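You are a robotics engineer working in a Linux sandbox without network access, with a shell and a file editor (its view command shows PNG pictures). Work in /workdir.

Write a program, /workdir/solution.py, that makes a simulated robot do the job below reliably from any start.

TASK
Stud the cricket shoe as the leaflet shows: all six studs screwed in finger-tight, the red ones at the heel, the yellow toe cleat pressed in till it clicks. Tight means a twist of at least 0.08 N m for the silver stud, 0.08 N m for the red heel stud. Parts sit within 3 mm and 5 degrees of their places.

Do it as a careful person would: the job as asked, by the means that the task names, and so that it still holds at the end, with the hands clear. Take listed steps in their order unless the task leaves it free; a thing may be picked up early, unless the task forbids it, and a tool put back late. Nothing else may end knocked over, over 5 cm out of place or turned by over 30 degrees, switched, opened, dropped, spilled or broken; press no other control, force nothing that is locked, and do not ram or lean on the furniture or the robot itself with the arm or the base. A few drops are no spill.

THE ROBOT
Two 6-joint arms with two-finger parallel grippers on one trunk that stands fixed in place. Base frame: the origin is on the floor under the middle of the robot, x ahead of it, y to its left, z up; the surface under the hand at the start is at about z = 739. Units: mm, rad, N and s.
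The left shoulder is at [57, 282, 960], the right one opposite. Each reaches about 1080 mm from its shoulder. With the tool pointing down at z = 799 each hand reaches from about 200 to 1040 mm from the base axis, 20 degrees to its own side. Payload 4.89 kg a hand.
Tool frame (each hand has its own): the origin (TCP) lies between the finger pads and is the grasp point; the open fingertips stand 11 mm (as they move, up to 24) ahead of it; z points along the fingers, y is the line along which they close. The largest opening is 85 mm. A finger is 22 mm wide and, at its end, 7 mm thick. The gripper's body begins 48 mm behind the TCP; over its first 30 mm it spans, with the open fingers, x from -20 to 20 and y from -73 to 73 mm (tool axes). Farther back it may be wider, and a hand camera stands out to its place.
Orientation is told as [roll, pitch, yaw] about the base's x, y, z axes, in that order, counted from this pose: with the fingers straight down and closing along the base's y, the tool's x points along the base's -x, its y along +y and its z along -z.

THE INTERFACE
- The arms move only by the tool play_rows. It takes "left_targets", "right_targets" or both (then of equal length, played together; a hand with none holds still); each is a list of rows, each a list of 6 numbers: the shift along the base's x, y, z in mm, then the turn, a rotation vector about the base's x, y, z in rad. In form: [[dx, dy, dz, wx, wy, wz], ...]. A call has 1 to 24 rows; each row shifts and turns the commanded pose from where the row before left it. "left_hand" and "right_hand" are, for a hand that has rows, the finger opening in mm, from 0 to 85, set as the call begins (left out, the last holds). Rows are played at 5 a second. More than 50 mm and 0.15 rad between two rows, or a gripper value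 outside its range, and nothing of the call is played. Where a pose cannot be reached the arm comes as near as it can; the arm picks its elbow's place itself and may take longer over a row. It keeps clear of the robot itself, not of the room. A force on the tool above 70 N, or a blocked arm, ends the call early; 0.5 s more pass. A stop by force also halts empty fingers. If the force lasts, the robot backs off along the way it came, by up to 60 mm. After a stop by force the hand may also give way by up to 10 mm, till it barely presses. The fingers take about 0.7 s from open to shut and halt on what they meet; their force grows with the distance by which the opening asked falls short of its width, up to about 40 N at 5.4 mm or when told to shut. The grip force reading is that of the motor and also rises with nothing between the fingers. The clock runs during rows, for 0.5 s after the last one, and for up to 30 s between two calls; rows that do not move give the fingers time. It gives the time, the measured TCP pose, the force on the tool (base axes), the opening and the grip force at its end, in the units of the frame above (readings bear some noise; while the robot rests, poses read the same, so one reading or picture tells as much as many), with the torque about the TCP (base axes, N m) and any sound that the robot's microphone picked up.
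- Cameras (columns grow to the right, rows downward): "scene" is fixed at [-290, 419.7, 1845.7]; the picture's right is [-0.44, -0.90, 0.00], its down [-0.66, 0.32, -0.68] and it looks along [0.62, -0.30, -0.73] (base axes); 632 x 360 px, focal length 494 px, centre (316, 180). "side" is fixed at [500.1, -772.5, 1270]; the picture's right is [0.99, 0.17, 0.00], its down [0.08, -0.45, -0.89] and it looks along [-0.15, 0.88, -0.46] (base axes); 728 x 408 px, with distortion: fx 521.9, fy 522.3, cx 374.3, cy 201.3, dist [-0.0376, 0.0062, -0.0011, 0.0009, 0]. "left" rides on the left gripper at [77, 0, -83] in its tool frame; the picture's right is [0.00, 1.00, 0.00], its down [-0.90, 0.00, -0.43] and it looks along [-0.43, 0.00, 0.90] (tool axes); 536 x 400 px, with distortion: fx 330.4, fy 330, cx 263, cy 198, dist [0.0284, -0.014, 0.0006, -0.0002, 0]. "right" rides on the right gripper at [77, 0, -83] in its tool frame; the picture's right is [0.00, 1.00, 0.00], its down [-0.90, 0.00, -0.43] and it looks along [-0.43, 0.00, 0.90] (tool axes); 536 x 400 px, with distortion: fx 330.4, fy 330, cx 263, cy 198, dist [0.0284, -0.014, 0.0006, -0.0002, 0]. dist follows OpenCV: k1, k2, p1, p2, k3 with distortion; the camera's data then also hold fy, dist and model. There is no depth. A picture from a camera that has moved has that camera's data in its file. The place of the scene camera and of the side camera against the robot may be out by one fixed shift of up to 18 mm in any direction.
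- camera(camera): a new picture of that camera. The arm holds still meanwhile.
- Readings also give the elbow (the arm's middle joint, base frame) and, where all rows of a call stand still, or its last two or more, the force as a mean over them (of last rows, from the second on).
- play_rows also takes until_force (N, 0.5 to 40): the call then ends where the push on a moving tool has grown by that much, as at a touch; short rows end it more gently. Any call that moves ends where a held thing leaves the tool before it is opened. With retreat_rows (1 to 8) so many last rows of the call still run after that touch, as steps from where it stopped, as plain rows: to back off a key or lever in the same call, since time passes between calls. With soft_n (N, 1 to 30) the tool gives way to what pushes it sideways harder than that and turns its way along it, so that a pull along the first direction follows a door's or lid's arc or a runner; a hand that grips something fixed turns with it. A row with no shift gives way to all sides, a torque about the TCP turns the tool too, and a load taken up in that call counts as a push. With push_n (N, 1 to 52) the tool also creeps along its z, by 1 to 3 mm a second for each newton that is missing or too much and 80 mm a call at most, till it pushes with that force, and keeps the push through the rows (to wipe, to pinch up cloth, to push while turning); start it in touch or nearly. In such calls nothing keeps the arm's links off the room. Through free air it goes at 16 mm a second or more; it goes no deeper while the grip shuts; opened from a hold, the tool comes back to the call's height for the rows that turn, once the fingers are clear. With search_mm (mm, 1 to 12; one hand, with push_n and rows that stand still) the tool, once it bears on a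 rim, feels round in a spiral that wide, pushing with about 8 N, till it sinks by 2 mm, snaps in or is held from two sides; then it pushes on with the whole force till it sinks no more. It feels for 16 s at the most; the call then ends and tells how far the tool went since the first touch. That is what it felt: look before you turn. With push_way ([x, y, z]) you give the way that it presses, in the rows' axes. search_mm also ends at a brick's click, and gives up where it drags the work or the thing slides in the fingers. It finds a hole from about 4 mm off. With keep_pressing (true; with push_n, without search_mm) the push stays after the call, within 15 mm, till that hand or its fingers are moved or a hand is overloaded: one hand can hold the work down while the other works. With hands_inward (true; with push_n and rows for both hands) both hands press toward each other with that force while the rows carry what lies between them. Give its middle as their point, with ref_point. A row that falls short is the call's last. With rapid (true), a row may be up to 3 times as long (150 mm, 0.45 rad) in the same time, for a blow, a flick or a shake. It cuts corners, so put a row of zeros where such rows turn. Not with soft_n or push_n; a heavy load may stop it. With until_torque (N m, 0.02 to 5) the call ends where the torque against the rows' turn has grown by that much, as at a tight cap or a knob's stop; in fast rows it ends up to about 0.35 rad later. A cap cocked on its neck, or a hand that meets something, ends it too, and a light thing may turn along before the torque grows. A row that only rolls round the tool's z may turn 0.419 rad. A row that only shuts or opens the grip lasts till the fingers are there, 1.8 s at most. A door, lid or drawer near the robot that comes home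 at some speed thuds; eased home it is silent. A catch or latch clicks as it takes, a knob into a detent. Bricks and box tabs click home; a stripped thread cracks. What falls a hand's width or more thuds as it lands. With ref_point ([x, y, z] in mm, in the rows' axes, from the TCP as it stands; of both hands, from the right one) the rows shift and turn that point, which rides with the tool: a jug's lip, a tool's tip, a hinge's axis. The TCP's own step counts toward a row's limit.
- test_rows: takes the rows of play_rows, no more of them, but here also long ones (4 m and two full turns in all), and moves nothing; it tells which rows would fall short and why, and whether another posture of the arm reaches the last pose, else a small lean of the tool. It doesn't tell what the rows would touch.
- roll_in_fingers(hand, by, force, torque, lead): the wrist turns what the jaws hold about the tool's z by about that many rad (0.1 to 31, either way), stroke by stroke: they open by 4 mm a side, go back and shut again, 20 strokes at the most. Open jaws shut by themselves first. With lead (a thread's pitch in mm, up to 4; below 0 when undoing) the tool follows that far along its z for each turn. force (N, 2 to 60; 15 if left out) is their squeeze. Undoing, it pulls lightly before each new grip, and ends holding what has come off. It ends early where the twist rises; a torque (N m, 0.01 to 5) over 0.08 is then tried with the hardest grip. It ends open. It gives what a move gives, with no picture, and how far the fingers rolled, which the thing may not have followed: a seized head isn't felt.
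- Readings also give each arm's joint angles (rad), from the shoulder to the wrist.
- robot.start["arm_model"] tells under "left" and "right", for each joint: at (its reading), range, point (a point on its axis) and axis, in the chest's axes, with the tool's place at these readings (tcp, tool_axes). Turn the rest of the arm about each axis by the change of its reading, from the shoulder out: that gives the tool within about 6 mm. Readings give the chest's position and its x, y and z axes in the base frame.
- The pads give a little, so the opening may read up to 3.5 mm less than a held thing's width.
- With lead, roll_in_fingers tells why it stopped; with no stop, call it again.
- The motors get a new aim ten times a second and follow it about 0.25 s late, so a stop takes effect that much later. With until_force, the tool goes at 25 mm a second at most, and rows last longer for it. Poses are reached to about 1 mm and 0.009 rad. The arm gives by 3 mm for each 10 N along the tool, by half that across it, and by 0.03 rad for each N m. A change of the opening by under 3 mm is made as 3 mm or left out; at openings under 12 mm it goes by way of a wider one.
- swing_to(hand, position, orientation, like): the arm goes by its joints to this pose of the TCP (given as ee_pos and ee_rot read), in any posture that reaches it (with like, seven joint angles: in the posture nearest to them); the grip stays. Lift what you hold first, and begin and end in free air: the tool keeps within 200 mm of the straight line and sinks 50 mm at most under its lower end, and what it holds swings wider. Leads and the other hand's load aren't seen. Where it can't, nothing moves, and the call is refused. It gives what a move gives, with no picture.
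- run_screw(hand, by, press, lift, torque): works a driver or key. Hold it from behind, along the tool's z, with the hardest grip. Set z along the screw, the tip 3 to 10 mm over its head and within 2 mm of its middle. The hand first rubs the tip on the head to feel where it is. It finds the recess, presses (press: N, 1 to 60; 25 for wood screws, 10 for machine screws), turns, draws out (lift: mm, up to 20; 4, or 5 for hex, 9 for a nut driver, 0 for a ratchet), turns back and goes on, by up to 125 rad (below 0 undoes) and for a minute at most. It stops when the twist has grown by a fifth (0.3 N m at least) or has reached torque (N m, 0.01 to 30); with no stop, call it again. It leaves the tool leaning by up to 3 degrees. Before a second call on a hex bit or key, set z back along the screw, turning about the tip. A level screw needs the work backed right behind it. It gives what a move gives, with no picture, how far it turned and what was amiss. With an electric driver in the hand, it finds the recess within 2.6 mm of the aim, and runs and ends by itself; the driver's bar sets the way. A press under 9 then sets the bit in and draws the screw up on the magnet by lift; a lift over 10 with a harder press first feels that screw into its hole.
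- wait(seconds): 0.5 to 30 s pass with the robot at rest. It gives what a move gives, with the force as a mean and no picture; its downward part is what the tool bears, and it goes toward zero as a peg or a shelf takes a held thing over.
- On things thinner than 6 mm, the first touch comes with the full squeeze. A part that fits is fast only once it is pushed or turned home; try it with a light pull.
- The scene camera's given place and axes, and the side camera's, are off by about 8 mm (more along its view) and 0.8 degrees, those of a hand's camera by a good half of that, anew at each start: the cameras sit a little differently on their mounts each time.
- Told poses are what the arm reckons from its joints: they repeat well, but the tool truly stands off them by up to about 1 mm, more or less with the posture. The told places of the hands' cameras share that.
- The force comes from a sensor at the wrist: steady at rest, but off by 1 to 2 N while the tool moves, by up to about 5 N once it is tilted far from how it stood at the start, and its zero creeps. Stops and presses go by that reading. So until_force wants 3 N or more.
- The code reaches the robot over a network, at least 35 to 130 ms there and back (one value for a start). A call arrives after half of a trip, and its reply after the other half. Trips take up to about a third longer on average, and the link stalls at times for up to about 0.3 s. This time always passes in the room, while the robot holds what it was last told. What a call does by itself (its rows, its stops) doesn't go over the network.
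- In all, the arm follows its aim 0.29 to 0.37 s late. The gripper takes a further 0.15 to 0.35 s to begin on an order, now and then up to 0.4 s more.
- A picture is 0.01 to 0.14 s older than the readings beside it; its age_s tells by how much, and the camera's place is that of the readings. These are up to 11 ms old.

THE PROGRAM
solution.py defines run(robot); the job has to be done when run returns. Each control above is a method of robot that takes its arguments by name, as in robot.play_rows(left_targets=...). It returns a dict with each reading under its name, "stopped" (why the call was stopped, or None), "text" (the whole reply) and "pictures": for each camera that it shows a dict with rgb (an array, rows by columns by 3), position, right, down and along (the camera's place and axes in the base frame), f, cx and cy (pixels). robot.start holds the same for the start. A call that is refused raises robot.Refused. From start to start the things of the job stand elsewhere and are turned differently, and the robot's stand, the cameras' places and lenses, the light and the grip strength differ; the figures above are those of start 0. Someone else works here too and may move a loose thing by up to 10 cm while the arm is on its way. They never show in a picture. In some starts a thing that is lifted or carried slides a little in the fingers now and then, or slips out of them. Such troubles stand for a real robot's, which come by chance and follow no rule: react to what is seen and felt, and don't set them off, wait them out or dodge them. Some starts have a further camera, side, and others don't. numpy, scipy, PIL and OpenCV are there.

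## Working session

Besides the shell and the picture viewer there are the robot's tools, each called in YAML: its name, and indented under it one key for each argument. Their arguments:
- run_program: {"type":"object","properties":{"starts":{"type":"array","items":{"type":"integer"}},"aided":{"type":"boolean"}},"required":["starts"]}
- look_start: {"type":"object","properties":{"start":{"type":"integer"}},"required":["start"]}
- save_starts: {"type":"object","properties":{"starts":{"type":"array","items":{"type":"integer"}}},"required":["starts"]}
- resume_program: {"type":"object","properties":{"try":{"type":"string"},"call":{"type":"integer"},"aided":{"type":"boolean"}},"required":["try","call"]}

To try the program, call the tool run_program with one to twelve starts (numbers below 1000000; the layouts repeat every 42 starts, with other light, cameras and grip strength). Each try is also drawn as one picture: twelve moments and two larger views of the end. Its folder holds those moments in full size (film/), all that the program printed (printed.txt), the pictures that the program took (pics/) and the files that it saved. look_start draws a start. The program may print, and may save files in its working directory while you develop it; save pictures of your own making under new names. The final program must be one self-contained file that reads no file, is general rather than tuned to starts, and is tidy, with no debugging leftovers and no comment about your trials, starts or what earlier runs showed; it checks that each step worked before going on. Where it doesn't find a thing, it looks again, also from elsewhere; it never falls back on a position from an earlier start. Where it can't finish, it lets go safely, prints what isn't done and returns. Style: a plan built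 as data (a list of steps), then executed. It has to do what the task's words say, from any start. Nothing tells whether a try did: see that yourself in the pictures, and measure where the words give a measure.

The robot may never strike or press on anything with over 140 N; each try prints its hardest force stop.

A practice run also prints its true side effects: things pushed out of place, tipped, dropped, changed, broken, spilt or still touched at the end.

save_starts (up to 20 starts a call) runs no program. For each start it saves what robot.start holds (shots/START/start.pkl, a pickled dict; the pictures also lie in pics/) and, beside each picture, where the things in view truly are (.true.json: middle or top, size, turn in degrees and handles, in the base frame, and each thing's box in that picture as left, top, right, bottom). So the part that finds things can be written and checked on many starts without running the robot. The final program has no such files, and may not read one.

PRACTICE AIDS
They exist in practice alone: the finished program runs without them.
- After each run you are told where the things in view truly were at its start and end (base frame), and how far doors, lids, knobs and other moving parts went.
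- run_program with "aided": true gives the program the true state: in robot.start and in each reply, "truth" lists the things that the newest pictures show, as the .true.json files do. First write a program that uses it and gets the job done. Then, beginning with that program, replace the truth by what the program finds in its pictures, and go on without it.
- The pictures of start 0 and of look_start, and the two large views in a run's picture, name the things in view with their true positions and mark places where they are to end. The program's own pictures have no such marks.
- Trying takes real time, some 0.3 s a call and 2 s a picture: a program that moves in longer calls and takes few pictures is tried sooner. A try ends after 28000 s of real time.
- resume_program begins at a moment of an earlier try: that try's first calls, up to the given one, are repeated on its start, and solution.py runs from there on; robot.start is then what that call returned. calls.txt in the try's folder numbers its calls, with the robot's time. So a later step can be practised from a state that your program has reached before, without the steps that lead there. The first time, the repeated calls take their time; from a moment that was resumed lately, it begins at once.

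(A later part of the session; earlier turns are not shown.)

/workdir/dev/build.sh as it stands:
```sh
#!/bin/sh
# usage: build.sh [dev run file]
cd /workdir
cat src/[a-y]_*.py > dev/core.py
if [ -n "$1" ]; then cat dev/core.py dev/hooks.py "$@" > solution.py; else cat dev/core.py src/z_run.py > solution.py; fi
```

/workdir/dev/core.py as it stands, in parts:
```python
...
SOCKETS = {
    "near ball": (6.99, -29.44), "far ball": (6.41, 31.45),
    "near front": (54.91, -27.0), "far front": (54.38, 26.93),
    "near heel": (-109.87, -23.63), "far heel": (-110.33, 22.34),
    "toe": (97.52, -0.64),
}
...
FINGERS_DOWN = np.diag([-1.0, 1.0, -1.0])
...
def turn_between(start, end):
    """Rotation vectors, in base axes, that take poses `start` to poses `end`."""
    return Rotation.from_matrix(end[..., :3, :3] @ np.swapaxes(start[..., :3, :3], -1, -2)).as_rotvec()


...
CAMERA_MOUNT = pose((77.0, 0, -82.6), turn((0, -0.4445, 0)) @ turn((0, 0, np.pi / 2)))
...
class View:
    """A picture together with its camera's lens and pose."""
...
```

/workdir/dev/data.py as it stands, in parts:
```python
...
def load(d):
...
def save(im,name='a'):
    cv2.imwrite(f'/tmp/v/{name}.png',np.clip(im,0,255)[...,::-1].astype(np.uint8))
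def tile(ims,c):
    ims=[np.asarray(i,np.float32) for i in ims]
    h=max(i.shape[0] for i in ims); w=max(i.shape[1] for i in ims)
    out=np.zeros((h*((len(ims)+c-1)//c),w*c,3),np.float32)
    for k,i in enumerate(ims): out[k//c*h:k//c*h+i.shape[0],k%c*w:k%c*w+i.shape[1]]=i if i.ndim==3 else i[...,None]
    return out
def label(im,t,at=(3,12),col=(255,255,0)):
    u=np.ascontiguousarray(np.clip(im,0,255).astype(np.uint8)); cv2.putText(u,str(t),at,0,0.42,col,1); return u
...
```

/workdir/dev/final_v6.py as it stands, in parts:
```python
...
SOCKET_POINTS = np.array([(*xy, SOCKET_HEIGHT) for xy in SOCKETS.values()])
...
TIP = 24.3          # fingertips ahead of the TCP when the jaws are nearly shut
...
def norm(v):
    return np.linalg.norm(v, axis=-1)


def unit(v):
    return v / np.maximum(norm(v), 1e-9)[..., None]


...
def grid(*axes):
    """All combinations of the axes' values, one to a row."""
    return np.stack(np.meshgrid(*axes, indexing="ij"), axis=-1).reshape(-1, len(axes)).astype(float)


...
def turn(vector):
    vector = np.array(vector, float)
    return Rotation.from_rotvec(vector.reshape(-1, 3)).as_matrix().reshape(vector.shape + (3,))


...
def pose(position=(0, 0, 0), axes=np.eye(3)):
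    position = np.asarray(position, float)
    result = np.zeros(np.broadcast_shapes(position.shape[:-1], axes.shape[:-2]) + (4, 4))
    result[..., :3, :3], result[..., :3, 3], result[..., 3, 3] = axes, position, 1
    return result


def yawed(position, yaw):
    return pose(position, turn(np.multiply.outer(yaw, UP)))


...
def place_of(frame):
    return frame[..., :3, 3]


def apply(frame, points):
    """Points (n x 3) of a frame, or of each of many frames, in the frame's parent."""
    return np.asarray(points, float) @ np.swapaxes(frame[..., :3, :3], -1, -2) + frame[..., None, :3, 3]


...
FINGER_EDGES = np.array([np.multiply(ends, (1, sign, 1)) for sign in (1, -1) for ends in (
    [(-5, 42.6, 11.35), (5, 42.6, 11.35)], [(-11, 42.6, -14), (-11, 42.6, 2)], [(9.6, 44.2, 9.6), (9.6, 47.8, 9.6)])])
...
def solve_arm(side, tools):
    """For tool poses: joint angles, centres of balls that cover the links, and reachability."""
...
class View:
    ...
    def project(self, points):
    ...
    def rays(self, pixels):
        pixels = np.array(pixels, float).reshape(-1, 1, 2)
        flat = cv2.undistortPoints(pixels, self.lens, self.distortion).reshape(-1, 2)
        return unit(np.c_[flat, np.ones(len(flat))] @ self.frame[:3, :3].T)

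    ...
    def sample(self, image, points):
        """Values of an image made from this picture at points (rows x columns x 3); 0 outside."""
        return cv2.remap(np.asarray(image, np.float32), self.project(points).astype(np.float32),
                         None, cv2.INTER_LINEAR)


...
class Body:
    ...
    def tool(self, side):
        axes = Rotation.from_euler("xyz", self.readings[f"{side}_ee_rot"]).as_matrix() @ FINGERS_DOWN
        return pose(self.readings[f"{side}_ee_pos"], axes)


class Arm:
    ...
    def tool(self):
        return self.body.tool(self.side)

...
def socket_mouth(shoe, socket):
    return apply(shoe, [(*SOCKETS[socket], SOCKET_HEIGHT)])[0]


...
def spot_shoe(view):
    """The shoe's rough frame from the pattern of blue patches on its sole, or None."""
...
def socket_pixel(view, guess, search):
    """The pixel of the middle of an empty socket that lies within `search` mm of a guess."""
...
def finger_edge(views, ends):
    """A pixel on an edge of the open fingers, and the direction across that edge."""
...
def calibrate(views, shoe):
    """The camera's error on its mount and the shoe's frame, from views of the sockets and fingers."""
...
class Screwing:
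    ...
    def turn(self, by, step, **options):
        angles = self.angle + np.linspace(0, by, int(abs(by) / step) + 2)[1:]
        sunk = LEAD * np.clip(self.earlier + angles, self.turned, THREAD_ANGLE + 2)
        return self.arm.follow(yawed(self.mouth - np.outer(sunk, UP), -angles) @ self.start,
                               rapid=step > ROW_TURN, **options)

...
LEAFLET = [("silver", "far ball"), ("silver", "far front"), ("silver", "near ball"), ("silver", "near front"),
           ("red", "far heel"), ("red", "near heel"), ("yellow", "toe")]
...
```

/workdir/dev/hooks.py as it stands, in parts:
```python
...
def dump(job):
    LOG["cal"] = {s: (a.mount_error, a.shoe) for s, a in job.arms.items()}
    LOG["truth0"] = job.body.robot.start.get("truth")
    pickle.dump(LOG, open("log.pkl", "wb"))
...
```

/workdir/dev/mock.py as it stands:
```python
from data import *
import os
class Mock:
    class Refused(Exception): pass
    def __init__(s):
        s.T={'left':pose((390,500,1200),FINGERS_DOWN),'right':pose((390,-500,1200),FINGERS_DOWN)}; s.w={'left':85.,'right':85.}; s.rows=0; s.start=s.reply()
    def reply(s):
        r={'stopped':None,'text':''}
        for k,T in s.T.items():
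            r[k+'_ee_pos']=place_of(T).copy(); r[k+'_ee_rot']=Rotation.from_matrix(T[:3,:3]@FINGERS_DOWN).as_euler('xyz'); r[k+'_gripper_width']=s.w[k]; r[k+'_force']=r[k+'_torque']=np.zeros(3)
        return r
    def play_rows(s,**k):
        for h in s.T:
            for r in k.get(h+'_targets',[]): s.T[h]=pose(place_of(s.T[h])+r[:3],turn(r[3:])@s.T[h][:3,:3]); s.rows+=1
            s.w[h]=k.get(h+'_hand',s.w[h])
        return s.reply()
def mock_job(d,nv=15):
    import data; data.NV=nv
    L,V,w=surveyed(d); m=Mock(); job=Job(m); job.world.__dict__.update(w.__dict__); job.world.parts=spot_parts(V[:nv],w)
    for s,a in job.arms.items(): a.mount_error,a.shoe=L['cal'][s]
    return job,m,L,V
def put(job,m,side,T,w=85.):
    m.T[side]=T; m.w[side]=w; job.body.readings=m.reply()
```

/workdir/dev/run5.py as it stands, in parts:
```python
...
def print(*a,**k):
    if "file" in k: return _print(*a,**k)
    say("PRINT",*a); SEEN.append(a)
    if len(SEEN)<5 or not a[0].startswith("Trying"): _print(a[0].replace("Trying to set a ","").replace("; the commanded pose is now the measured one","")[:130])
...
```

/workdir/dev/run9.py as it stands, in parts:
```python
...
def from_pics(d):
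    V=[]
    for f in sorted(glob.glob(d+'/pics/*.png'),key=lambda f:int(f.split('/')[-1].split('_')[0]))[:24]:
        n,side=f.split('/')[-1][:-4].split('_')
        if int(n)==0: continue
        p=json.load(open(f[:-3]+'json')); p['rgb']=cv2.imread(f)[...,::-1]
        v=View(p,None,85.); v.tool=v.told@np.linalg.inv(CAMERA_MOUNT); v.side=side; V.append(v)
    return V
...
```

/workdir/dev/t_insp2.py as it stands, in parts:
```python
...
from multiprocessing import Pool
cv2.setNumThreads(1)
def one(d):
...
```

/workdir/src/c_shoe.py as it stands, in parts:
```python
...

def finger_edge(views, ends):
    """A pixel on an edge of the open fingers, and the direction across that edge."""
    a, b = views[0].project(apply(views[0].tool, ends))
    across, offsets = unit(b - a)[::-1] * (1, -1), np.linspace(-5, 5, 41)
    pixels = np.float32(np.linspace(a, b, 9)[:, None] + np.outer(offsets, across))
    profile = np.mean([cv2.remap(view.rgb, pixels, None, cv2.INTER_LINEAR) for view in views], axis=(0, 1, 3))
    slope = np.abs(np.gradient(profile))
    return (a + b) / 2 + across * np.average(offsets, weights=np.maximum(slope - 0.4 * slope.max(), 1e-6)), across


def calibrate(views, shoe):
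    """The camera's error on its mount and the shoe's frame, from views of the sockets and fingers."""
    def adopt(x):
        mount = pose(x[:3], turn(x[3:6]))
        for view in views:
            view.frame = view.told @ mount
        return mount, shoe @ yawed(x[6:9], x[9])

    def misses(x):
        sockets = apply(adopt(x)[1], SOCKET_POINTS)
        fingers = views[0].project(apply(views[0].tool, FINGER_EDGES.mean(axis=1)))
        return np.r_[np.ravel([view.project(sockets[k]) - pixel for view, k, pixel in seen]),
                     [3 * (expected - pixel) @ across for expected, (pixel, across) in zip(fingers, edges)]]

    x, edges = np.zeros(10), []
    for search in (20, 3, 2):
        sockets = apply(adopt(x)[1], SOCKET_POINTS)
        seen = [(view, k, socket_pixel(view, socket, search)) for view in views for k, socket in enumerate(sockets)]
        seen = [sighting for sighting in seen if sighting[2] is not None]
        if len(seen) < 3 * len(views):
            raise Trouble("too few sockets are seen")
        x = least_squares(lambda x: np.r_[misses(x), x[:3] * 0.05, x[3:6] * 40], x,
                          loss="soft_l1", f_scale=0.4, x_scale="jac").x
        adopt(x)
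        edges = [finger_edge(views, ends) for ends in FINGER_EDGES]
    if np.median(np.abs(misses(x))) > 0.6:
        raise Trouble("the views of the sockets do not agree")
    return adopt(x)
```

```bash
cd /workdir && sed -i 's/^cv2.setNumThreads(1)/cv2.setNumThreads(1)\nfrom final_v6 import LEAFLET/' dev/t_insp2.py && time python dev/t_insp2.py
```

```text
100057 offer 0.5 0.5 0.6 0.6 0.4 0.3 0.3  inspect 0.4 0.2 0.3 0.2 0.5 0.5 0.4  least match 0.41
t10007 offer 0.3 0.7 0.6 0.8 0.3 0.3 0.4  inspect 0.3 0.3 0.4 0.7 0.8 0.9 0.4  least match 0.40
t20011 offer 0.6 0.7 0.5 0.8 0.6 0.4 0.4  inspect 0.8 0.3 0.4 0.4 0.6 0.5 0.6  least match 0.43
t30013 offer 0.9 0.7 1.1 -1.0 0.6 -1.0 -1.0  inspect 0.6 0.5 0.6  -   -   -   -   least match 0.31
tart40 offer 0.8 0.8 0.7 0.8 0.6 0.3 0.7  inspect 0.4 0.7 0.6 0.5 0.6 1.0 0.5  least match 0.39
t40019 offer 0.5 0.4 1.2 1.0 0.6 0.8 0.8  inspect 0.6 0.9 0.9 0.6 0.8 0.3  -   least match 0.40
tart41 offer 0.8 2.8 2.5 2.2 2.3 0.5 0.6  inspect 0.1 1.7 1.9 1.8 2.1 0.2 0.3  least match 0.42
t50023 offer 0.5 0.7 0.4 0.5 1.0 1.0 0.5  inspect 0.5 0.5 0.2 0.3 0.5 0.7 0.2  least match 0.42
t60029 offer 0.8 0.6 0.5 0.6 0.6 0.8 0.6  inspect 0.6 0.4 0.1 0.4 0.5 0.6 0.6  least match 0.42
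t70039 offer 0.6 0.9 1.0 0.8 0.3 0.5 0.6  inspect 0.4 0.8 0.7 0.4 0.4 0.4  -   least match 0.45
t80021 offer 0.6 0.9 0.7 0.6 0.8 0.5 0.7  inspect 0.3 0.4 0.7 0.7 0.8 0.7 0.8  least match 0.38
t90053 offer 0.5 0.7 1.0 1.2 0.4 0.1 0.3  inspect 0.7 0.4 0.6 0.6 0.8 0.8 0.2  least match 0.38
232279 offer 0.6 0.7 0.7 0.5 0.8 0.8 0.4  inspect 0.4 0.5 0.5 0.6 0.9 0.7 0.4  least match 0.42
294360 offer 0.6 0.6 0.5 0.7 0.5 0.5 0.6  inspect 0.4 0.6 0.9 0.5 0.5 0.5 0.2  least match 0.38
321126 offer 0.6 0.8 0.6 0.5 1.1 0.7 0.9  inspect 0.2 0.5 0.1 0.2 0.7 0.3 0.5  least match 0.43
365107 offer 0.3 0.5 0.3 1.3 1.3 0.6 0.7  inspect 0.4 0.3 0.1 0.9 0.7 0.6 0.2  least match 0.44
589281 offer 0.7 1.1 1.6 -1.0 -1.0 -1.0 -1.0  inspect 0.5 0.6 0.8  -   -   -   -   least match 0.47
604075 offer 0.6 0.5 0.3 0.5 0.4 0.5 0.4  inspect 0.1 0.3 0.3 0.5 0.5 0.4 0.1  least match 0.35
620102 offer 0.8 0.9 0.8 0.8 0.7 0.8 0.9  inspect 0.4 0.4 0.6 0.4 0.7 0.4 0.5  least match 0.40
652853 offer 0.8 1.3 1.0 0.9 0.1 0.4 0.5  inspect 0.5 0.3 0.5 0.8 0.4 0.6 0.2  least match 0.35
686045 offer 0.8 0.6 0.6 0.9 0.6 0.6 0.6  inspect 0.5 0.4 0.8 0.6 0.9 0.7  -   least match 0.42
722493 offer 0.6 0.6 0.8 0.6 0.7 0.9 0.6  inspect 0.4 0.6 0.6 0.6 0.6 0.7  -   least match 0.38
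895283 offer 0.7 0.5 0.6 0.5 0.9 0.8 0.3  inspect 0.5 0.5 0.4 0.2 0.2 0.3 0.1  least match 0.41
943294 offer 0.6 0.5 0.3 0.5 0.9 0.6 0.7  inspect 0.7 0.4 0.6 0.5 0.5 0.5 0.6  least match 0.42
234286 offer 1.1 0.8 0.5 1.3 0.8 0.4 0.7  inspect 0.7 0.7 0.4 0.7 0.7 0.6 0.3  least match 0.44
259294 offer 0.8 0.6 0.5 1.0 0.4 0.7 0.7  inspect 0.4 0.7 0.6 0.6 0.8 0.8 1.1  least match 0.40
271982 offer 0.5 0.2 0.5 0.4 0.8 -1.0 -1.0  inspect 0.5 0.3 0.4 0.4 0.5  -   -   least match 0.41
317806 offer 0.4 0.4 0.6 0.4 1.0 0.3 0.7  inspect 0.4 0.3 0.5 0.4 0.4 0.9 0.2  least match 0.38
392700 offer 0.9 0.7 0.7 0.6 1.0 1.1 0.6  inspect 0.2 0.6 0.4 0.5 0.2 0.8 0.1  least match 0.41
589281 offer 0.8 0.8 1.1 0.9 0.1 0.3 0.4  inspect 0.7 0.4 0.8 0.6 0.7 0.6  -   least match 0.45
604845 offer 0.5 0.6 0.6 0.5 0.5 0.4 0.1  inspect 0.4 0.4 0.4 0.2 0.5 0.6 0.5  least match 0.44
750216 offer 0.8 0.6 0.6 0.8 0.3 0.2 0.2  inspect 0.6 0.3 0.4 0.7 0.9 0.6 0.3  least match 0.41
802443 offer 0.6 0.8 0.5 0.3 0.8 0.9 0.7  inspect 0.4 0.7 0.4 0.7 0.6 0.7 0.4  least match 0.43
833636 offer 0.9 0.7 1.1 0.6 0.6 0.6 0.7  inspect 0.3 0.5 0.5 0.4 0.9 0.9 0.3  least match 0.46
920658 offer 0.6 0.5 0.5 0.6 0.7 0.7 0.3  inspect 0.4 0.4 0.4 0.4 0.6 0.6 0.1  least match 0.44
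949618 offer 0.8 0.8 1.0 0.7 0.6 0.6 0.5  inspect 0.6 0.9 0.7 0.7 0.4 0.7 0.2  least match 0.39
166307 offer 1.4 0.7 0.6 0.5 1.0 2.5 -1.0  inspect 1.5 0.6 0.4 0.4 0.9 2.0  -   least match 0.43
221468 offer 0.7 0.6 0.7 0.7 0.8 0.5 0.5  inspect 0.4 0.4 0.7 0.2 0.4 0.7  -   least match 0.45
401641 offer 0.9 1.0 0.3 1.0 0.4 0.5 0.7  inspect 0.6 0.6 0.4 0.6 0.8 0.5  -   least match 0.44
491301 offer 0.8 0.9 0.7 0.8 1.1 0.9 1.2  inspect 0.7 0.8 0.7 0.8 1.1 0.7 1.3  least match 0.45
648715 offer 0.7 0.9 1.0 1.1 0.9 0.9 0.1  inspect 0.4 0.6 0.9 0.8 0.5 0.9  -   least match 0.47
694233 offer 0.6 0.3 0.7 0.7 0.5 0.7 0.5  inspect 0.3 0.1 0.5 0.4 0.4 0.5 0.6  least match 0.46
710899 offer 0.9 0.6 0.6 0.4 0.7 0.8 0.6  inspect 0.1 0.1 0.4 0.6 0.6 0.3  -   least match 0.47
750650 offer 1.1 1.3 0.2 0.3 0.4 0.4 0.2  inspect 0.4 0.7 0.2 0.4 0.5 0.4 0.4  least match 0.42
784766 offer 0.3 0.6 0.5 0.4 0.3 0.4 0.2  inspect 0.3 0.3 0.3 0.1 0.6 0.5 0.1  least match 0.38
830852 offer 0.9 1.1 0.9 1.2 0.4 0.8 0.6  inspect 0.7 0.8 0.8 1.0 0.5 0.5 0.1  least match 0.45
854807 offer 0.3 1.0 0.3 0.4 0.2 0.1 0.7  inspect 0.4 0.4 0.4 0.2 0.8 0.7 0.7  least match 0.40
886122 offer 1.6 0.5 1.3 1.1 2.1 0.5 1.0  inspect 0.8 0.6 0.6 1.1 1.5 0.4 0.5  least match 0.40
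real	1m48.997s
user	3m23.542s
sys	0m3.468s
```

```bash
cd /workdir && cat > dev/t_cal3.py <<'EOF'
from t_under import *
from final_v6 import LEAFLET
for d in sys.argv[1:]:
    V=from_pics('/workdir/runs/'+d); shoe=spot_shoe(V[0]); cal={}
    for side,vs in(('left',V[1:5]),('right',V[8:12])):
        m,shoe=cal[side]=calibrate(vs,shoe)
        f=vs[0].project(apply(vs[0].tool,FINGER_EDGES.mean(axis=1))); e=[finger_edge(vs,x) for x in FINGER_EDGES]
        S=apply(shoe,SOCKET_POINTS); res=[[norm(v.project(s)-p) for s in S for p in[socket_pixel(v,s,2)] if p is not None] for v in vs]
        print(d[-6:],side[0],'t',place_of(m),'r',np.degrees(Rotation.from_matrix(m[:3,:3]).as_rotvec()),'shoe',place_of(shoe),'fing',np.array([(a-p)@c for a,(p,c) in zip(f,e)]),[(len(r),round(float(np.mean(r)),2)) for r in res])
        print('      joints',*[solve_arm(side,v.tool)[0].round(1) for v in vs])
    for v in V[15:]:
        v.frame=v.told@cal[v.side][0]; tip=apply(v.tool,[(0,0,TIP)])[0]
        for kind,s in LEAFLET:
            mouth=socket_mouth(cal[v.side][1],s)
            if norm((tip-mouth)[:2])<22 and 24<tip[2]-mouth[2]<42:
                px=socket_pixel(v,mouth,5); eye=place_of(v.frame)
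                if px is not None: o=eye+v.rays(px)[0]*norm(mouth-eye)-mouth; print('   ',v.side[0],s,o,'tool',o@v.tool[:3,:3],solve_arm(v.side,v.tool)[0].round(1))
EOF
python dev/t_cal3.py 040_start41 046_start166307 046_start886122 | sed 's/  */ /g'
```

```text
tart41 l t [-0.16 4.69 9.66] r [-0.55 0.15 0.18] shoe [ 478.89 -175.24 735.25] fing [-0.03 -0.01 0.01 0.23 -0.1 -0.05] [(7, 0.24), (6, 0.3), (7, 0.5), (7, 0.6)]
 joints [0.6 0.5 1.1 1.5 1.3 1.1] [ 1. 0.4 1.3 1.8 2. -0.5] [ 0.5 -0.1 2.1 2.7 1.2 -2.4] [ 0.9 0.9 0.5 1.2 1.8 -2.8]
tart41 r t [1.73 0.29 0.81] r [0.19 0.09 0.18] shoe [ 478.68 -175.65 736.02] fing [ 0.21 -0.08 -0.08 -0.14 0.04 0.02] [(7, 0.17), (7, 0.27), (7, 0.28), (7, 0.27)]
 joints [ 0.3 0.3 1.3 1.2 1.6 -0.3] [ 0.3 -0.4 2.2 2.2 1.6 1.8] [ 0.7 0.2 1.6 1.6 2.1 -1.4] [-0.7 -0.5 2.2 1.4 0.8 1.9]
 r far ball [-0.67 -0.27 0.25] tool [-0.56 0.45 -0.24] [ 0.2 0.1 2. 2. 1.6 -2.6]
 l far front [ 0.89 -2.32 -1.21] tool [ 2.54 -0.26 1.06] [0.8 0.8 1. 1.7 1.6 2.6]
 l near ball [ 0.99 -1.88 -1.29] tool [ 2.28 -0.47 0.89] [0.8 0.7 1.1 1.6 1.7 2.7]
 l near front [ 0.61 -1.87 -0.95] tool [ 2. -0.27 0.83] [0.9 0.7 1.1 1.7 1.6 2.6]
 l far heel [ 1.35 -1.73 -0.77] tool [ 2.06 -0.6 0.9 ] [0.6 0.4 1.6 2. 1.5 2.6]
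 r near heel [-0.44 -0.24 0.19] tool [-0.43 0.26 -0.19] [ 0.5 0.1 1.9 2. 1.6 -2.6]
 r toe [ 0.51 -0.14 0.23] tool [-0.5 -0.16 -0.23] [ 0. -0. 2.1 2. 1.6 -0. ]
166307 l t [ 1.18 -5.07 4.95] r [-0.18 0.01 0.31] shoe [496.61 40.76 748.37] fing [-0.35 0.1 0.12 -0.04 0.09 0.06] [(7, 0.2), (7, 0.15), (7, 0.23), (7, 0.15)]
 joints [0.4 0.5 1. 1.2 1.5 0.4] [ 0.5 -0.1 2. 2.3 1.7 -1.5] [-0.1 -0. 1.8 1.7 0.9 2. ] [ 0.9 0.6 1. 1.2 2.2 -2.2]
166307 r t [ 2.14 -7.8 -3.48] r [-0.42 0.27 -0.36] shoe [496.4 41.69 747.31] fing [-0.39 4.53 0.12 0.93 -3.4 -0.04] [(7, 0.37), (7, 0.32), (7, 0.51), (7, 0.37)]
 joints [ 0.7 0.1 1.7 2.1 1.7 -2.5] [0.6 0.9 0.4 0.8 1.6 0.7] [0.3 0.2 1.5 1.7 1. 1.9] [ 1.1 0.7 0.9 1.1 2.3 -0.2]
 r far ball [ 1.02 -0.5 -0.74] tool [1.12 0.54 0.55] [ 0.5 0.5 1.4 1.7 1.5 -2.6]
 l far front [ 0.2 -0.61 -0.32] tool [0.63 0.14 0.32] [0.5 0.3 1.6 1.9 1.6 2.6]
 l near ball [ 0.5 -0.3 -0.25] tool [ 0.51 -0.28 0.25] [0.5 0.2 1.8 2. 1.6 2.6]
 l near front [ 0.41 -0.29 -0.22] tool [ 0.44 -0.23 0.22] [0.6 0.3 1.7 2. 1.6 2.6]
 l far heel [ 1. 0.14 -0.3 ] tool [ 0.61 -0.8 0.3 ] [0.3 0.1 1.9 2. 1.6 2.6]
 r near heel [ 2.36 0.61 -0.73] tool [ 2.25 -0.08 1.18] [ 0.8 0.4 1.5 2.1 1.7 -2.6]
886122 l t [ 0.73 6.58 -8.7 ] r [-0.21 0.52 -0.32] shoe [485.74 -39.67 741.62] fing [ 0.5 -0.92 3.13 -0.21 2.64 -1.23] [(7, 0.22), (7, 0.4), (7, 0.29), (7, 0.36)]
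 joints [0.4 0.3 1.3 1.5 1.3 0.9] [ 0.8 0.8 0.7 1.1 1.9 -1.2] [ 1. 0.1 1.8 2.2 2.2 -2.8] [ 0.2 -0.3 2.2 2.4 1. -2.7]
886122 r t [-0.98 1.22 4.69] r [-0.14 -0.24 0.22] shoe [486.47 -38.84 741.6 ] fing [-0.01 0.01 -0. -0.11 0.1 0.1 ] [(7, 0.19), (7, 0.25), (7, 0.22), (7, 0.28)]
 joints [ 0.7 0. 1.8 2. 1.9 -2. ] [0.5 0.7 0.7 0.9 1.5 0.5] [0.1 0. 1.8 1.7 1. 1.6] [0.9 0.7 0.6 0.8 2. 0. ]
 l far ball [ 1.16 -0.99 -0.6 ] tool [ 1.41 -0.57 0.59] [0.6 0.4 1.5 1.9 1.6 2.6]
 r far front [-0.45 -0.16 0.19] tool [-0.43 0.21 -0.19] [ 0.4 0.2 1.8 2. 1.6 -2.6]
 l near ball [ 0.93 -0.72 -0.43] tool [ 1.02 -0.59 0.43] [0.6 0.3 1.7 2. 1.6 2.6]
 l near front [ 0.73 -0.7 -0.39] tool [ 0.91 -0.44 0.39] [0.7 0.4 1.6 1.9 1.6 2.6]
 l far heel [ 1.78 -0.87 -0.74] tool [ 1.74 -0.95 0.74] [0.4 0.2 1.8 2. 1.6 2.6]
 r near heel [-0.44 -0.18 0.2 ] tool [-0.46 0.13 -0.2 ] [ 0.7 0.4 1.6 2. 1.6 -2.6]
 r toe [ 0.92 -0.3 0.35] tool [-0.79 -0.56 -0.35] [0.3 0.1 1.9 2. 1.6 0. ]
```

```bash
cd /workdir && mkdir -p /tmp/v && cat > dev/t_cal4.py <<'EOF'
from t_under import *
ims=[]
for d,want in(('040_start41','left'),('046_start166307','right'),('046_start886122','left'),('046_start886122','right')):
    V=from_pics('/workdir/runs/'+d); shoe=spot_shoe(V[0])
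    for side,vs in(('left',V[1:5]),('right',V[8:12])):
        m,shoe=calibrate(vs,shoe)
        if side!=want: continue
        im=np.mean([v.rgb for v in vs],axis=0); E=vs[0].project(apply(vs[0].tool,FINGER_EDGES.reshape(-1,3))).reshape(2,3,2,2)
        for e in E:
            c=e.reshape(-1,2).mean(0); k=3; r=100
            u=cv2.resize(cv2.getRectSubPix(np.float32(im),(r,r),tuple(map(float,c))),None,fx=k,fy=k,interpolation=cv2.INTER_CUBIC); u=label(255*(np.clip(u,0,255)/200)**.6,d[-6:]+side)
            for a,b in e:
                for p in np.linspace(a,b,9): x,y=np.rint((p-c)*k+r*k/2-.5).astype(int); u[y-1:y+1,x-1:x+1]=(0,255,255)
            ims.append(u)
save(tile(ims,4))
EOF
python dev/t_cal4.py
```

```text
(no output)
```

View /tmp/v/a.png

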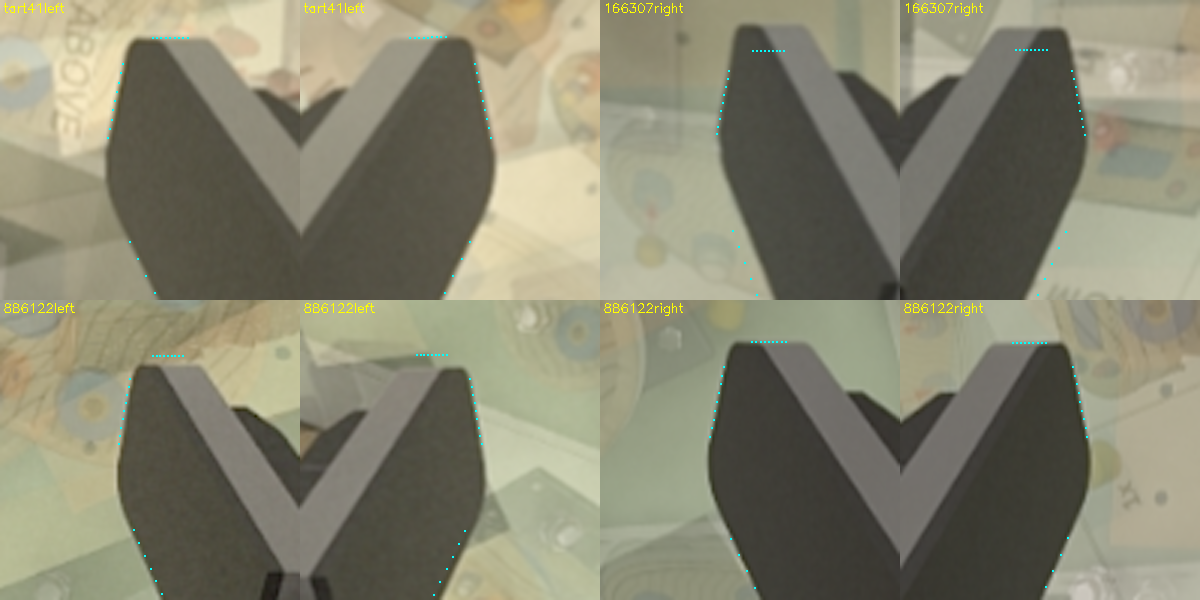

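```bash
cd /workdir && cat > dev/mk_cal.py <<'EOF'
from t_under import *
from final_v6 import LEAFLET
from multiprocessing import Pool
cv2.setNumThreads(1)
def one(d):
    V=from_pics(d); shoe=spot_shoe(V[0]); out=[]
    for side,vs in(('left',V[1:5]),('right',V[8:12])):
        first=shoe; m,shoe=calibrate(vs,shoe); offers=[]
        for v in V[15:]:
            if v.side!=side: continue
            v.frame=v.told@m; tip=apply(v.tool,[(0,0,TIP)])[0]
            for kind,s in LEAFLET:
                mouth=socket_mouth(shoe,s)
                if norm((tip-mouth)[:2])<22 and 24<tip[2]-mouth[2]<42:
                    px=socket_pixel(v,mouth,5)
                    if px is not None: offers.append((s,v,px))
        for _,v,_ in offers: v.raw=None
        out.append((d[-6:]+side[0],first,vs,offers))
    return out
with Pool(2) as p: pickle.dump(sum(p.map(one,sorted(glob.glob('/workdir/runs/04[0236-9]_*'))),[]),open('/workdir/dev/cal.pkl','wb'))
EOF
python dev/mk_cal.py; cat > dev/t_cal5.py <<'EOF'
from data import *
C=pickle.load(open('/workdir/dev/cal.pkl','rb')); R=[]
for name,first,vs,offers in C:
    m,shoe=calibrate(vs,first); S=apply(shoe,SOCKET_POINTS)
    seen=[(v,k,p) for v in vs for k,s in enumerate(S) for p in[socket_pixel(v,s,2)] if p is not None]
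    def mis(x):
        M=pose(x[:3],turn(x[3:6]))
        for v in vs: v.frame=v.told@M
        S=apply(shoe@yawed(x[6:9],x[9]),SOCKET_POINTS); return np.ravel([v.project(S[k])-p for v,k,p in seen])
    f=least_squares(mis,np.zeros(10),x_scale='jac'); x=f.x; mis(x); sd=np.sqrt(np.diag(np.linalg.inv(f.jac.T@f.jac)))*.2
    # fingers: global search of the shift
    v=vs[0]; im=np.log(np.mean([u.rgb for u in vs],axis=(0,3))+20); sh=grid(*[np.arange(-6,6.1,.3)]*3); score=0
    for e,sg in zip(FINGER_EDGES,range(6)):
        P=v.project(apply(v.tool,np.linspace(*e,5))[None]-(sh@v.frame[:3,:3].T)[:,None]); a,b=P[len(sh)//2,[0,-1]]; c=unit(b-a)[::-1]*(1,-1)
        g=lambda Q:ndimage.map_coordinates(im,[Q[...,1],Q[...,0]],order=1).mean(1)
        score=score+np.sqrt(np.abs(g(P+c)-g(P-c)))
    s=sh[score.argmax()]; R.append((name,x[:3],np.degrees(x[3:6]),sd[:3],np.std(f.fun),s,place_of(m)))
for r in sorted(R,key=lambda r:-norm(r[5]))[:14]: print(r[0],'sockets only t',r[1],'r',r[2],'sd',r[3],'rms %.2f'%r[4],'fingers add',r[5],'now',r[6])
A=np.array([np.r_[r[1],r[2],1] for r in R]); B=np.array([r[5] for r in R]); K=np.linalg.lstsq(A,B,rcond=None)[0]; print(K.T,B.std(0),(B-A@K).std(0),A.std(0))
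EOF
python dev/t_cal5.py | sed 's/  */ /g'
```

```text
166307r sockets only t [ 1.98 -9. -2.64] r [-0.65 0.42 -1.49] sd [0.49 0.59 0.25] rms 0.28 fingers add [-1.8 3. 2.1] now [ 2.14 -7.8 -3.48]
886122r sockets only t [ 0.02 -1.01 4.26] r [-0.58 -0.32 -0.98] sd [0.47 0.39 0.3 ] rms 0.09 fingers add [-2.1 0.6 2.4] now [-0.98 1.22 4.69]
t10007r sockets only t [-2.58 -0.37 -9.97] r [ 0.77 0.3 -0.65] sd [0.41 0.41 0.17] rms 0.13 fingers add [-2.1 -0.3 2.4] now [-3.69 -0.04 -9.37]
886122l sockets only t [ 1.48 8.99 -8.75] r [0.21 0.35 0.01] sd [0.35 0.33 0.16] rms 0.09 fingers add [-0.3 -3. -0.3] now [ 0.73 6.58 -8.7 ]
854807r sockets only t [-4.6 -6.12 -1.67] r [-0.18 0.74 0.81] sd [0.59 0.38 0.37] rms 0.09 fingers add [0.6 1.5 2.4] now [-4.32 -4.55 0.16]
694233l sockets only t [ -0.59 5.63 -13.12] r [-0.57 -0.11 -0.3 ] sd [0.49 0.42 0.19] rms 0.12 fingers add [-0.3 -0.3 2.7] now [ -1.19 5.49 -10.79]
tart41l sockets only t [ 0.04 6.96 10.2 ] r [-0.11 0.02 0.85] sd [0.32 0.37 0.14] rms 0.18 fingers add [ 0.6 -2.1 -0. ] now [-0.16 4.69 9.66]
620102l sockets only t [ 3.85 3.64 -3.52] r [ 0.44 -0.17 -0.91] sd [0.5 0.4 0.2] rms 0.11 fingers add [-1.5 -1.5 -0.3] now [ 2.03 1.87 -3.98]
tart40l sockets only t [ 3.87 0.15 -8.7 ] r [ 0.21 -0.19 0.19] sd [0.43 0.42 0.18] rms 0.16 fingers add [-1.8 -0.6 -0.6] now [ 1.73 -0.87 -9.36]
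tart40r sockets only t [-0.61 3.13 -0.1 ] r [-0.45 -0.16 0.84] sd [0.46 0.37 0.18] rms 0.20 fingers add [0.6 1.8 0.6] now [-0.66 6.13 -0.12]
t20011l sockets only t [ 0.45 4.1 -5.85] r [ 0.74 -0.11 -0.26] sd [0.3 0.48 0.14] rms 0.24 fingers add [-0.9 -1.5 -0.9] now [-0.92 1.75 -6.55]
100057r sockets only t [ 0.24 -1.04 10.18] r [0.07 0.27 1.09] sd [0.45 0.36 0.19] rms 0.26 fingers add [ 1.8 -0.3 -0.3] now [ 2.47 -0.3 10.13]
t20011r sockets only t [-0.54 2.95 1.88] r [-0.1 0.16 -1.1 ] sd [0.4 0.4 0.18] rms 0.24 fingers add [-1.2 1.2 0.6] now [-1.8 4.75 2.18]
920658r sockets only t [ 0.81 -4.39 -5.37] r [-0.77 0.25 0.38] sd [0.37 0.34 0.14] rms 0.11 fingers add [0.3 1.5 0.9] now [ 1.09 -2.22 -5.08]
[[-0.06 0.01 0.01 -0.12 0.31 0.81 -0.16]
 [-0.05 -0.08 -0. -0.7 -0.01 -0.35 0.06]
 [-0.03 0. -0.02 -0.4 0.24 -0.29 0.23]] [0.64 0.86 0.74] [0.49 0.76 0.69] [2.84 3.23 5.36 0.35 0.29 0.45 0. ]
```

```bash
cd /workdir && python - <<'EOF'
p='src/c_shoe.py'; s=open(p).read()
def sub(a,b):
    global s
    assert s.count(a)==1,a
    s=s.replace(a,b)
sub('''def finger_edge(views, ends):
''','''def finger_offset(views):
    """How far the open fingers seem to be from their place, going by the outline of their dark pads."""
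    image = np.log(np.mean([view.rgb for view in views], axis=(0, 3)) + 20)
    offsets = grid(*[np.arange(-6, 6.1, 0.4)] * 3)
    outline = np.vstack([np.linspace(*ends, 5) for ends in FINGER_EDGES if ends[0, 1] == ends[1, 1]])
    beside, on = (views[0].sample(image, apply(views[0].tool, outline * (1, spread, 1) + offsets[:, None]))
                  for spread in (0.988, 1.012))
    return offsets[(beside - on).sum(axis=1).argmax()]


def finger_edge(views, ends):
''')
sub('''for ends in FINGER_EDGES]
    if np.median''','''for ends in FINGER_EDGES + finger_offset(views)]
    if np.median''')
open(p,'w').write(s)
EOF
sh dev/build.sh; cat > dev/t_cal6.py <<'EOF'
from data import *
import final_v6, core
C=pickle.load(open('/workdir/dev/cal.pkl','rb'))
for mod in(final_v6,core):
    R=[];O=[]
    for name,first,vs,offers in C:
        m,shoe=mod.calibrate(vs,first)
        f=vs[0].project(apply(vs[0].tool,FINGER_EDGES.mean(axis=1))); off=finger_offset(vs); e=[finger_edge(vs,x+off) for x in FINGER_EDGES]
        fr=np.array([(a-p)@c for a,(p,c) in zip(f,e)]); o=[]
        S=apply(shoe,SOCKET_POINTS); res=np.median(np.abs([v.project(s)-p for v in vs for s in S for p in[socket_pixel(v,s,2)] if p is not None]))
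        for s,v,px in offers:
            v.frame=v.told@m; mouth=socket_mouth(shoe,s); eye=place_of(v.frame); o.append((eye+v.rays(px)[0]*norm(mouth-eye)-mouth)@v.tool[:3,:3])
        O+=o; R.append((name,max(norm(np.array(o)),default=0) if o else 0,np.abs(fr).max(),norm(off),res))
    O=np.array(O); print(mod.__name__,'offer mean',O.mean(0),'sd',O.std(0))
    for k in(1,2,3,4): print('  ',['','offer','finger px','offset','median res'][k],[(r[0],round(float(r[k]),2)) for r in sorted(R,key=lambda r:-r[k])[:6]])
EOF
python dev/t_cal6.py
```

```text
final_v6 offer mean [ 0.04 -0.13  0.02] sd [0.64 0.29 0.29]
   offer [('tart41l', 2.77), ('166307r', 2.54), ('886122l', 2.11), ('589281r', 1.61), ('750650r', 1.3), ('652853r', 1.29)]
   finger px [('166307r', 8.66), ('750216r', 3.41), ('886122l', 3.13), ('t20011l', 1.12), ('895283r', 0.73), ('589281r', 0.64)]
   offset [('166307r', 3.22), ('886122l', 1.26), ('t50023l', 0.57), ('232279l', 0.57), ('234286l', 0.57), ('t30013l', 0.4)]
   median res [('t20011l', 0.33), ('166307r', 0.23), ('tart40r', 0.21), ('802443r', 0.2), ('tart40l', 0.2), ('100057r', 0.19)]
core offer mean [ 0.03 -0.13  0.02] sd [0.66 0.3  0.29]
   offer [('886122l', 3.13), ('tart41l', 2.77), ('589281r', 1.62), ('365107r', 1.32), ('750650r', 1.3), ('652853r', 1.29)]
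   finger px [('750216r', 3.38), ('t20011l', 1.11), ('589281r', 1.01), ('895283r', 0.75), ('886122l', 0.5), ('294360l', 0.44)]
   offset [('t50023l', 0.57), ('652853r', 0.57), ('234286l', 0.57), ('886122l', 0.57), ('t30013l', 0.4), ('t30013r', 0.4)]
   median res [('166307r', 0.38), ('t20011l', 0.34), ('886122l', 0.23), ('tart40r', 0.21), ('802443r', 0.2), ('tart40l', 0.2)]
```

```bash
cd /workdir && cat > dev/t_cal7.py <<'EOF'
from data import *
C=pickle.load(open('/workdir/dev/cal.pkl','rb')); ALL=[]
for name,first,vs,offers in C:
    m,shoe=calibrate(vs,first); S=apply(shoe,SOCKET_POINTS)
    seen=[(v,k,p) for v in vs for k,s in enumerate(S) for p in[socket_pixel(v,s,2)] if p is not None]
    near=[(v,list(SOCKETS).index(s),p) for s,v,p in offers]
    def mis(x,seen):
        M=pose(x[:3],turn(x[3:6]))
        for v,_,_ in seen: v.frame=v.told@M
        S=apply(shoe@yawed(x[6:9],x[9]),SOCKET_POINTS); return np.ravel([v.project(S[k])-p for v,k,p in seen])
    x0=np.r_[place_of(m),Rotation.from_matrix(m[:3,:3]).as_rotvec(),0,0,0,0]
    x=least_squares(mis,np.zeros(10),x_scale='jac',args=(seen,)).x
    if near: ALL.append((np.abs(mis(x0,near)).max(),np.abs(mis(x,near)).max()))
    if name in sys.argv[1:]:
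        for t,y in(('fingers',x0),('sockets',x)): print(name,t,y[:3],np.degrees(y[3:6]),y[6:9],'far',mis(y,seen).reshape(-1,2)[3::7].round(1).tolist(),'near',mis(y,near).reshape(-1,2).round(1).tolist())
        print('   ',vs[0].lens[:2].round(1).tolist(),[round(norm(place_of(v.frame)-S.mean(0))) for v in vs])
print(np.percentile(ALL,(50,90,100),axis=0))
M=[]
for d in sorted(glob.glob('/workdir/runs/03[78]_*/log.pkl'))[:10]:
    L,V=load(d[:-8]); M+=[np.r_[place_of(T),np.degrees(turn_between(np.eye(4),T))] for v in(V[1],V[9]) for T in[np.linalg.inv(v.tool@CAMERA_MOUNT)@v.told]]
print(np.mean(M,0),np.std(M,0))
EOF
python dev/t_cal7.py 886122l tart41l 166307r t20011l 750216r| sed 's/  */ /g'
```

```text
t20011l fingers [-0.93 1.71 -6.59] [ 0.29 0.12 -0.17] [0. 0. 0.] far [[0.5, 0.1], [-0.3, 0.6], [0.1, -0.2], [-0.4, -0.4]] near [[0.9, 1.2], [1.0, 0.6], [1.0, 1.3], [1.2, -0.0], [0.7, 0.5], [0.6, 0.7]]
t20011l sockets [ 0.45 4.1 -5.85] [ 0.74 -0.11 -0.26] [0.09 0.11 0.07] far [[0.1, 0.0], [-0.2, 0.3], [0.3, 0.1], [-0.2, -0.2]] near [[-0.8, -1.3], [-0.7, -2.0], [-0.8, -1.4], [-0.3, -2.5], [-0.7, -2.1], [-0.7, -1.3]]
 [[330.4, 0.0, 263.0], [0.0, 330.0, 198.0]] [292, 292, 292, 352]
tart41l fingers [-0.16 4.7 9.65] [-0.55 0.15 0.19] [0. 0. 0.] far [[-0.0, 0.1], [-0.1, -0.2], [-0.1, 1.1], [0.4, -0.6]] near [[0.6, 6.5], [1.1, 5.9], [0.7, 5.1], [1.4, 5.1]]
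tart41l sockets [ 0.04 6.96 10.2 ] [-0.11 0.02 0.85] [ 0.06 0.13 -0.09] far [[-0.1, -0.0], [0.1, -0.1], [-0.2, 0.4], [0.1, -0.4]] near [[2.0, 3.1], [0.7, 3.3], [1.7, 2.9], [-1.1, 0.5]]
 [[330.4, 0.0, 263.0], [0.0, 330.0, 198.0]] [275, 276, 332, 275]
750216r fingers [4.63 0.05 2.4 ] [0.4 0.22 0.02] [0. 0. 0.] far [[0.3, -0.1], [-0.1, -0.1], [0.3, -0.3], [-0.1, -0.0]] near [[-0.1, -1.8], [0.4, -0.2]]
750216r sockets [ 5.31 -1.78 2.28] [ 0.05 0.09 -0.01] [ 0.03 -0.04 -0.18] far [[0.2, -0.0], [-0.1, -0.1], [0.2, -0.2], [-0.1, 0.1]] near [[-0.7, 0.1], [-0.5, 1.6]]
 [[330.4, 0.0, 263.0], [0.0, 330.0, 198.0]] [277, 277, 277, 336]
166307r fingers [ 2.51 -3. -3.35] [ 0.49 0.14 -0.07] [0. 0. 0.] far [[0.7, -0.4], [0.1, -0.0], [-0.6, -0.1], [-0.4, 0.4]] near [[-0.4, -1.5], [0.5, -0.7]]
166307r sockets [ 1.98 -9. -2.64] [-0.65 0.42 -1.49] [-0.11 0.02 -1.49] far [[0.2, -0.3], [0.4, 0.1], [-0.5, 0.1], [-0.4, -0.2]] near [[-3.1, 2.7], [-0.5, 10.4]]
 [[330.4, 0.0, 263.0], [0.0, 330.0, 198.0]] [282, 281, 282, 341]
886122l fingers [ 0.36 4.93 -8.88] [-0.5 0.59 -0.38] [0. 0. 0.] far [[0.3, 0.2], [-0.1, 1.0], [0.1, -0.4], [-0.1, -0.4]] near [[1.7, 5.0], [1.8, 4.0], [1.4, 3.7], [2.6, 5.8]]
886122l sockets [ 1.48 8.99 -8.75] [0.21 0.35 0.01] [0.01 0.27 0.1 ] far [[0.1, 0.0], [-0.1, 0.1], [-0.1, -0.2], [0.0, 0.1]] near [[0.4, 0.3], [0.2, 0.1], [0.4, -0.0], [0.1, 0.4]]
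 [[330.4, 0.0, 263.0], [0.0, 330.0, 198.0]] [287, 289, 351, 345]
[[ 1.57 1.36]
 [ 2.54 2.47]
 [ 6.49 10.38]]
[ 0.01 -0.12 -0.2 0.01 0. 0.01] [0.25 0.75 0.71 0.08 0.08 0.07]
```

```bash
cd /workdir && cat > /tmp/t.py <<'EOF'
import sys; sys.path.insert(0,'/workdir/dev')
from data import *
for d in sorted(glob.glob('/workdir/runs/03[78]_*/log.pkl'))[:12]:
    L,V=load(d[:-8]); out=[]
    for side in('left','right'):
        M=np.array([place_of(np.linalg.inv(v.tool@CAMERA_MOUNT)@v.told) for v in V if v.side==side]); out+=[M.mean(0),M.std(0)]
    print(d[-12:-8],*out)
EOF
python /tmp/t.py | sed 's/  */ /g'; cat runs/046_start166307/pics/004_left.json | tr -d ' \n' | cut -c1-700
```

```text
4207 [-0.21 -0.69 -0.67] [0.17 0.17 0.15] [0.17 0.56 0.51] [0.2 0.16 0.17]
4210 [-0.22 -0.67 -0.7 ] [0.22 0.19 0.18] [0.08 0.6 0.46] [0.19 0.18 0.17]
4217 [-0.21 -0.66 -0.72] [0.24 0.22 0.24] [0.12 0.59 0.42] [0.26 0.23 0.27]
4220 [-0.21 -0.69 -0.65] [0.17 0.12 0.16] [0.09 0.54 0.47] [0.16 0.17 0.14]
4221 [-0.2 -0.68 -0.69] [0.17 0.16 0.18] [0.09 0.57 0.49] [0.18 0.17 0.17]
4222 [-0.23 -0.65 -0.71] [0.16 0.18 0.17] [0.1 0.56 0.49] [0.21 0.17 0.18]
4223 [-0.2 -0.71 -0.68] [0.15 0.18 0.17] [0.09 0.56 0.46] [0.18 0.2 0.14]
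4224 [-0.2 -0.68 -0.67] [0.18 0.2 0.2 ] [0.04 0.56 0.48] [0.18 0.17 0.16]
4225 [-0.23 -1.08 -0.67] [0.23 0.22 0.24] [0.08 0.55 0.47] [0.19 0.19 0.19]
4226 [-0.19 -0.69 -0.72] [0.19 0.19 0.2 ] [0.11 0.56 0.46] [0.18 0.19 0.16]
4210 [-0.2 -0.7 -0.69] [0.19 0.18 0.18] [0.05 0.59 0.44] [0.18 0.17 0.13]
4227 [-0.23 -0.65 -0.67] [0.18 0.17 0.17] [0.15 0.55 0.47] [0.21 0.2 0.16]
{"position":[504.0,157.0,1355.0],"right":[-0.4984,0.8366,-0.2272],"down":[0.8627,0.5045,-0.0352],"along":[0.0851,-0.2137,-0.9732],"f":330.4,"cx":263.0,"cy":198.0,"fy":330.0,"dist":[0.0284,-0.014,0.0006,-0.0002,0],"model":"radial","age_s":0.047}
```

save_starts:
  starts: [41,166307,886122,20011,750216]

```text
shots/41: start.pkl, pics/000_scene.true.json, pics/000_right.true.json, pics/000_left.true.json, pics/000_side.true.json
shots/166307: start.pkl, pics/000_scene.true.json, pics/000_right.true.json, pics/000_left.true.json, pics/000_side.true.json
shots/886122: start.pkl, pics/000_scene.true.json, pics/000_right.true.json, pics/000_left.true.json, pics/000_side.true.json
shots/20011: start.pkl, pics/000_scene.true.json, pics/000_right.true.json, pics/000_left.true.json, pics/000_side.true.json
shots/750216: start.pkl, pics/000_scene.true.json, pics/000_right.true.json, pics/000_left.true.json, pics/000_side.true.json
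```

```bash
cd /workdir && cat > /tmp/t.py <<'EOF'
import sys; sys.path.insert(0,'/workdir/dev')
from data import *
import os
R=[]
for n in sorted(os.listdir('shots'),key=int):
    r=pickle.load(open('shots/%s/start.pkl'%n,'rb')); out=[]
    for s in('left','right'):
        T=pose(r[s+'_ee_pos'],Rotation.from_euler('xyz',r[s+'_ee_rot']).as_matrix()@FINGERS_DOWN); out+=[place_of(np.linalg.inv(T@CAMERA_MOUNT)@View(r['pictures'][s]).told)]
    R.append(np.ravel(out))
    if n in('41','166307','886122','20011','750216'): print(n,*out,r['pictures']['left']['position'],r['left_ee_pos'])
print(np.mean(R,0),np.std(R,0))
L,V=load('/workdir/runs/037_start4207'); print([v['picture']['position'] for v in L['views'][:3]],[json.load(open(f))['position'] for f in sorted(glob.glob('runs/037_start4207/pics/*_left.json'))[1:4]])
print([json.load(open(f))['position'] for f in sorted(glob.glob('runs/046_start166307/pics/*_left.json'))[1:6]])
EOF
python /tmp/t.py | sed 's/  */ /g'
```

```text
41 [-0.5 -2.56 -0.67] [0.15 0.32 0.49] [ 394.7 -10.9 1247.2] [474.3, -10.4, 1165.1]
20011 [-0.1 -0.86 -0.52] [0.2 0.32 0.49] [ 381.5 116.4 1261.8] [459.5, 116.5, 1179.1]
166307 [-0.5 -0.55 -0.71] [-0.08 0.55 0.54] [ 457.8 527.5 1240.4] [535.6, 528.0, 1157.4]
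750216 [-0.3 -0.64 -0.75] [0.16 0.67 0.6 ] [ 373.9 142.6 1272.1] [451.8, 142.9, 1189.1]
886122 [-0.22 -3.23 -0.81] [-0.03 0.68 0.21] [ 462.1 349.6 1196.8] [542.2, 349.5, 1114.7]
[-0.21 -0.8 -0.68 0.11 0.55 0.47] [0.19 0.48 0.17 0.19 0.16 0.19]
[array([ 726.1, 5.5, 1278. ]), array([ 786.7, -105.4, 1190.5]), array([ 656.8, -41.7, 1161.7])] [[726.1, 5.5, 1278.0], [786.7, -105.4, 1190.5], [656.8, -41.7, 1161.7]]
[[504.0, 157.0, 1355.0], [500.1, 21.4, 1190.9], [438.5, 151.8, 1162.1], [577.3, 174.1, 1215.9], [501.1, -162.5, 1182.6]]
```

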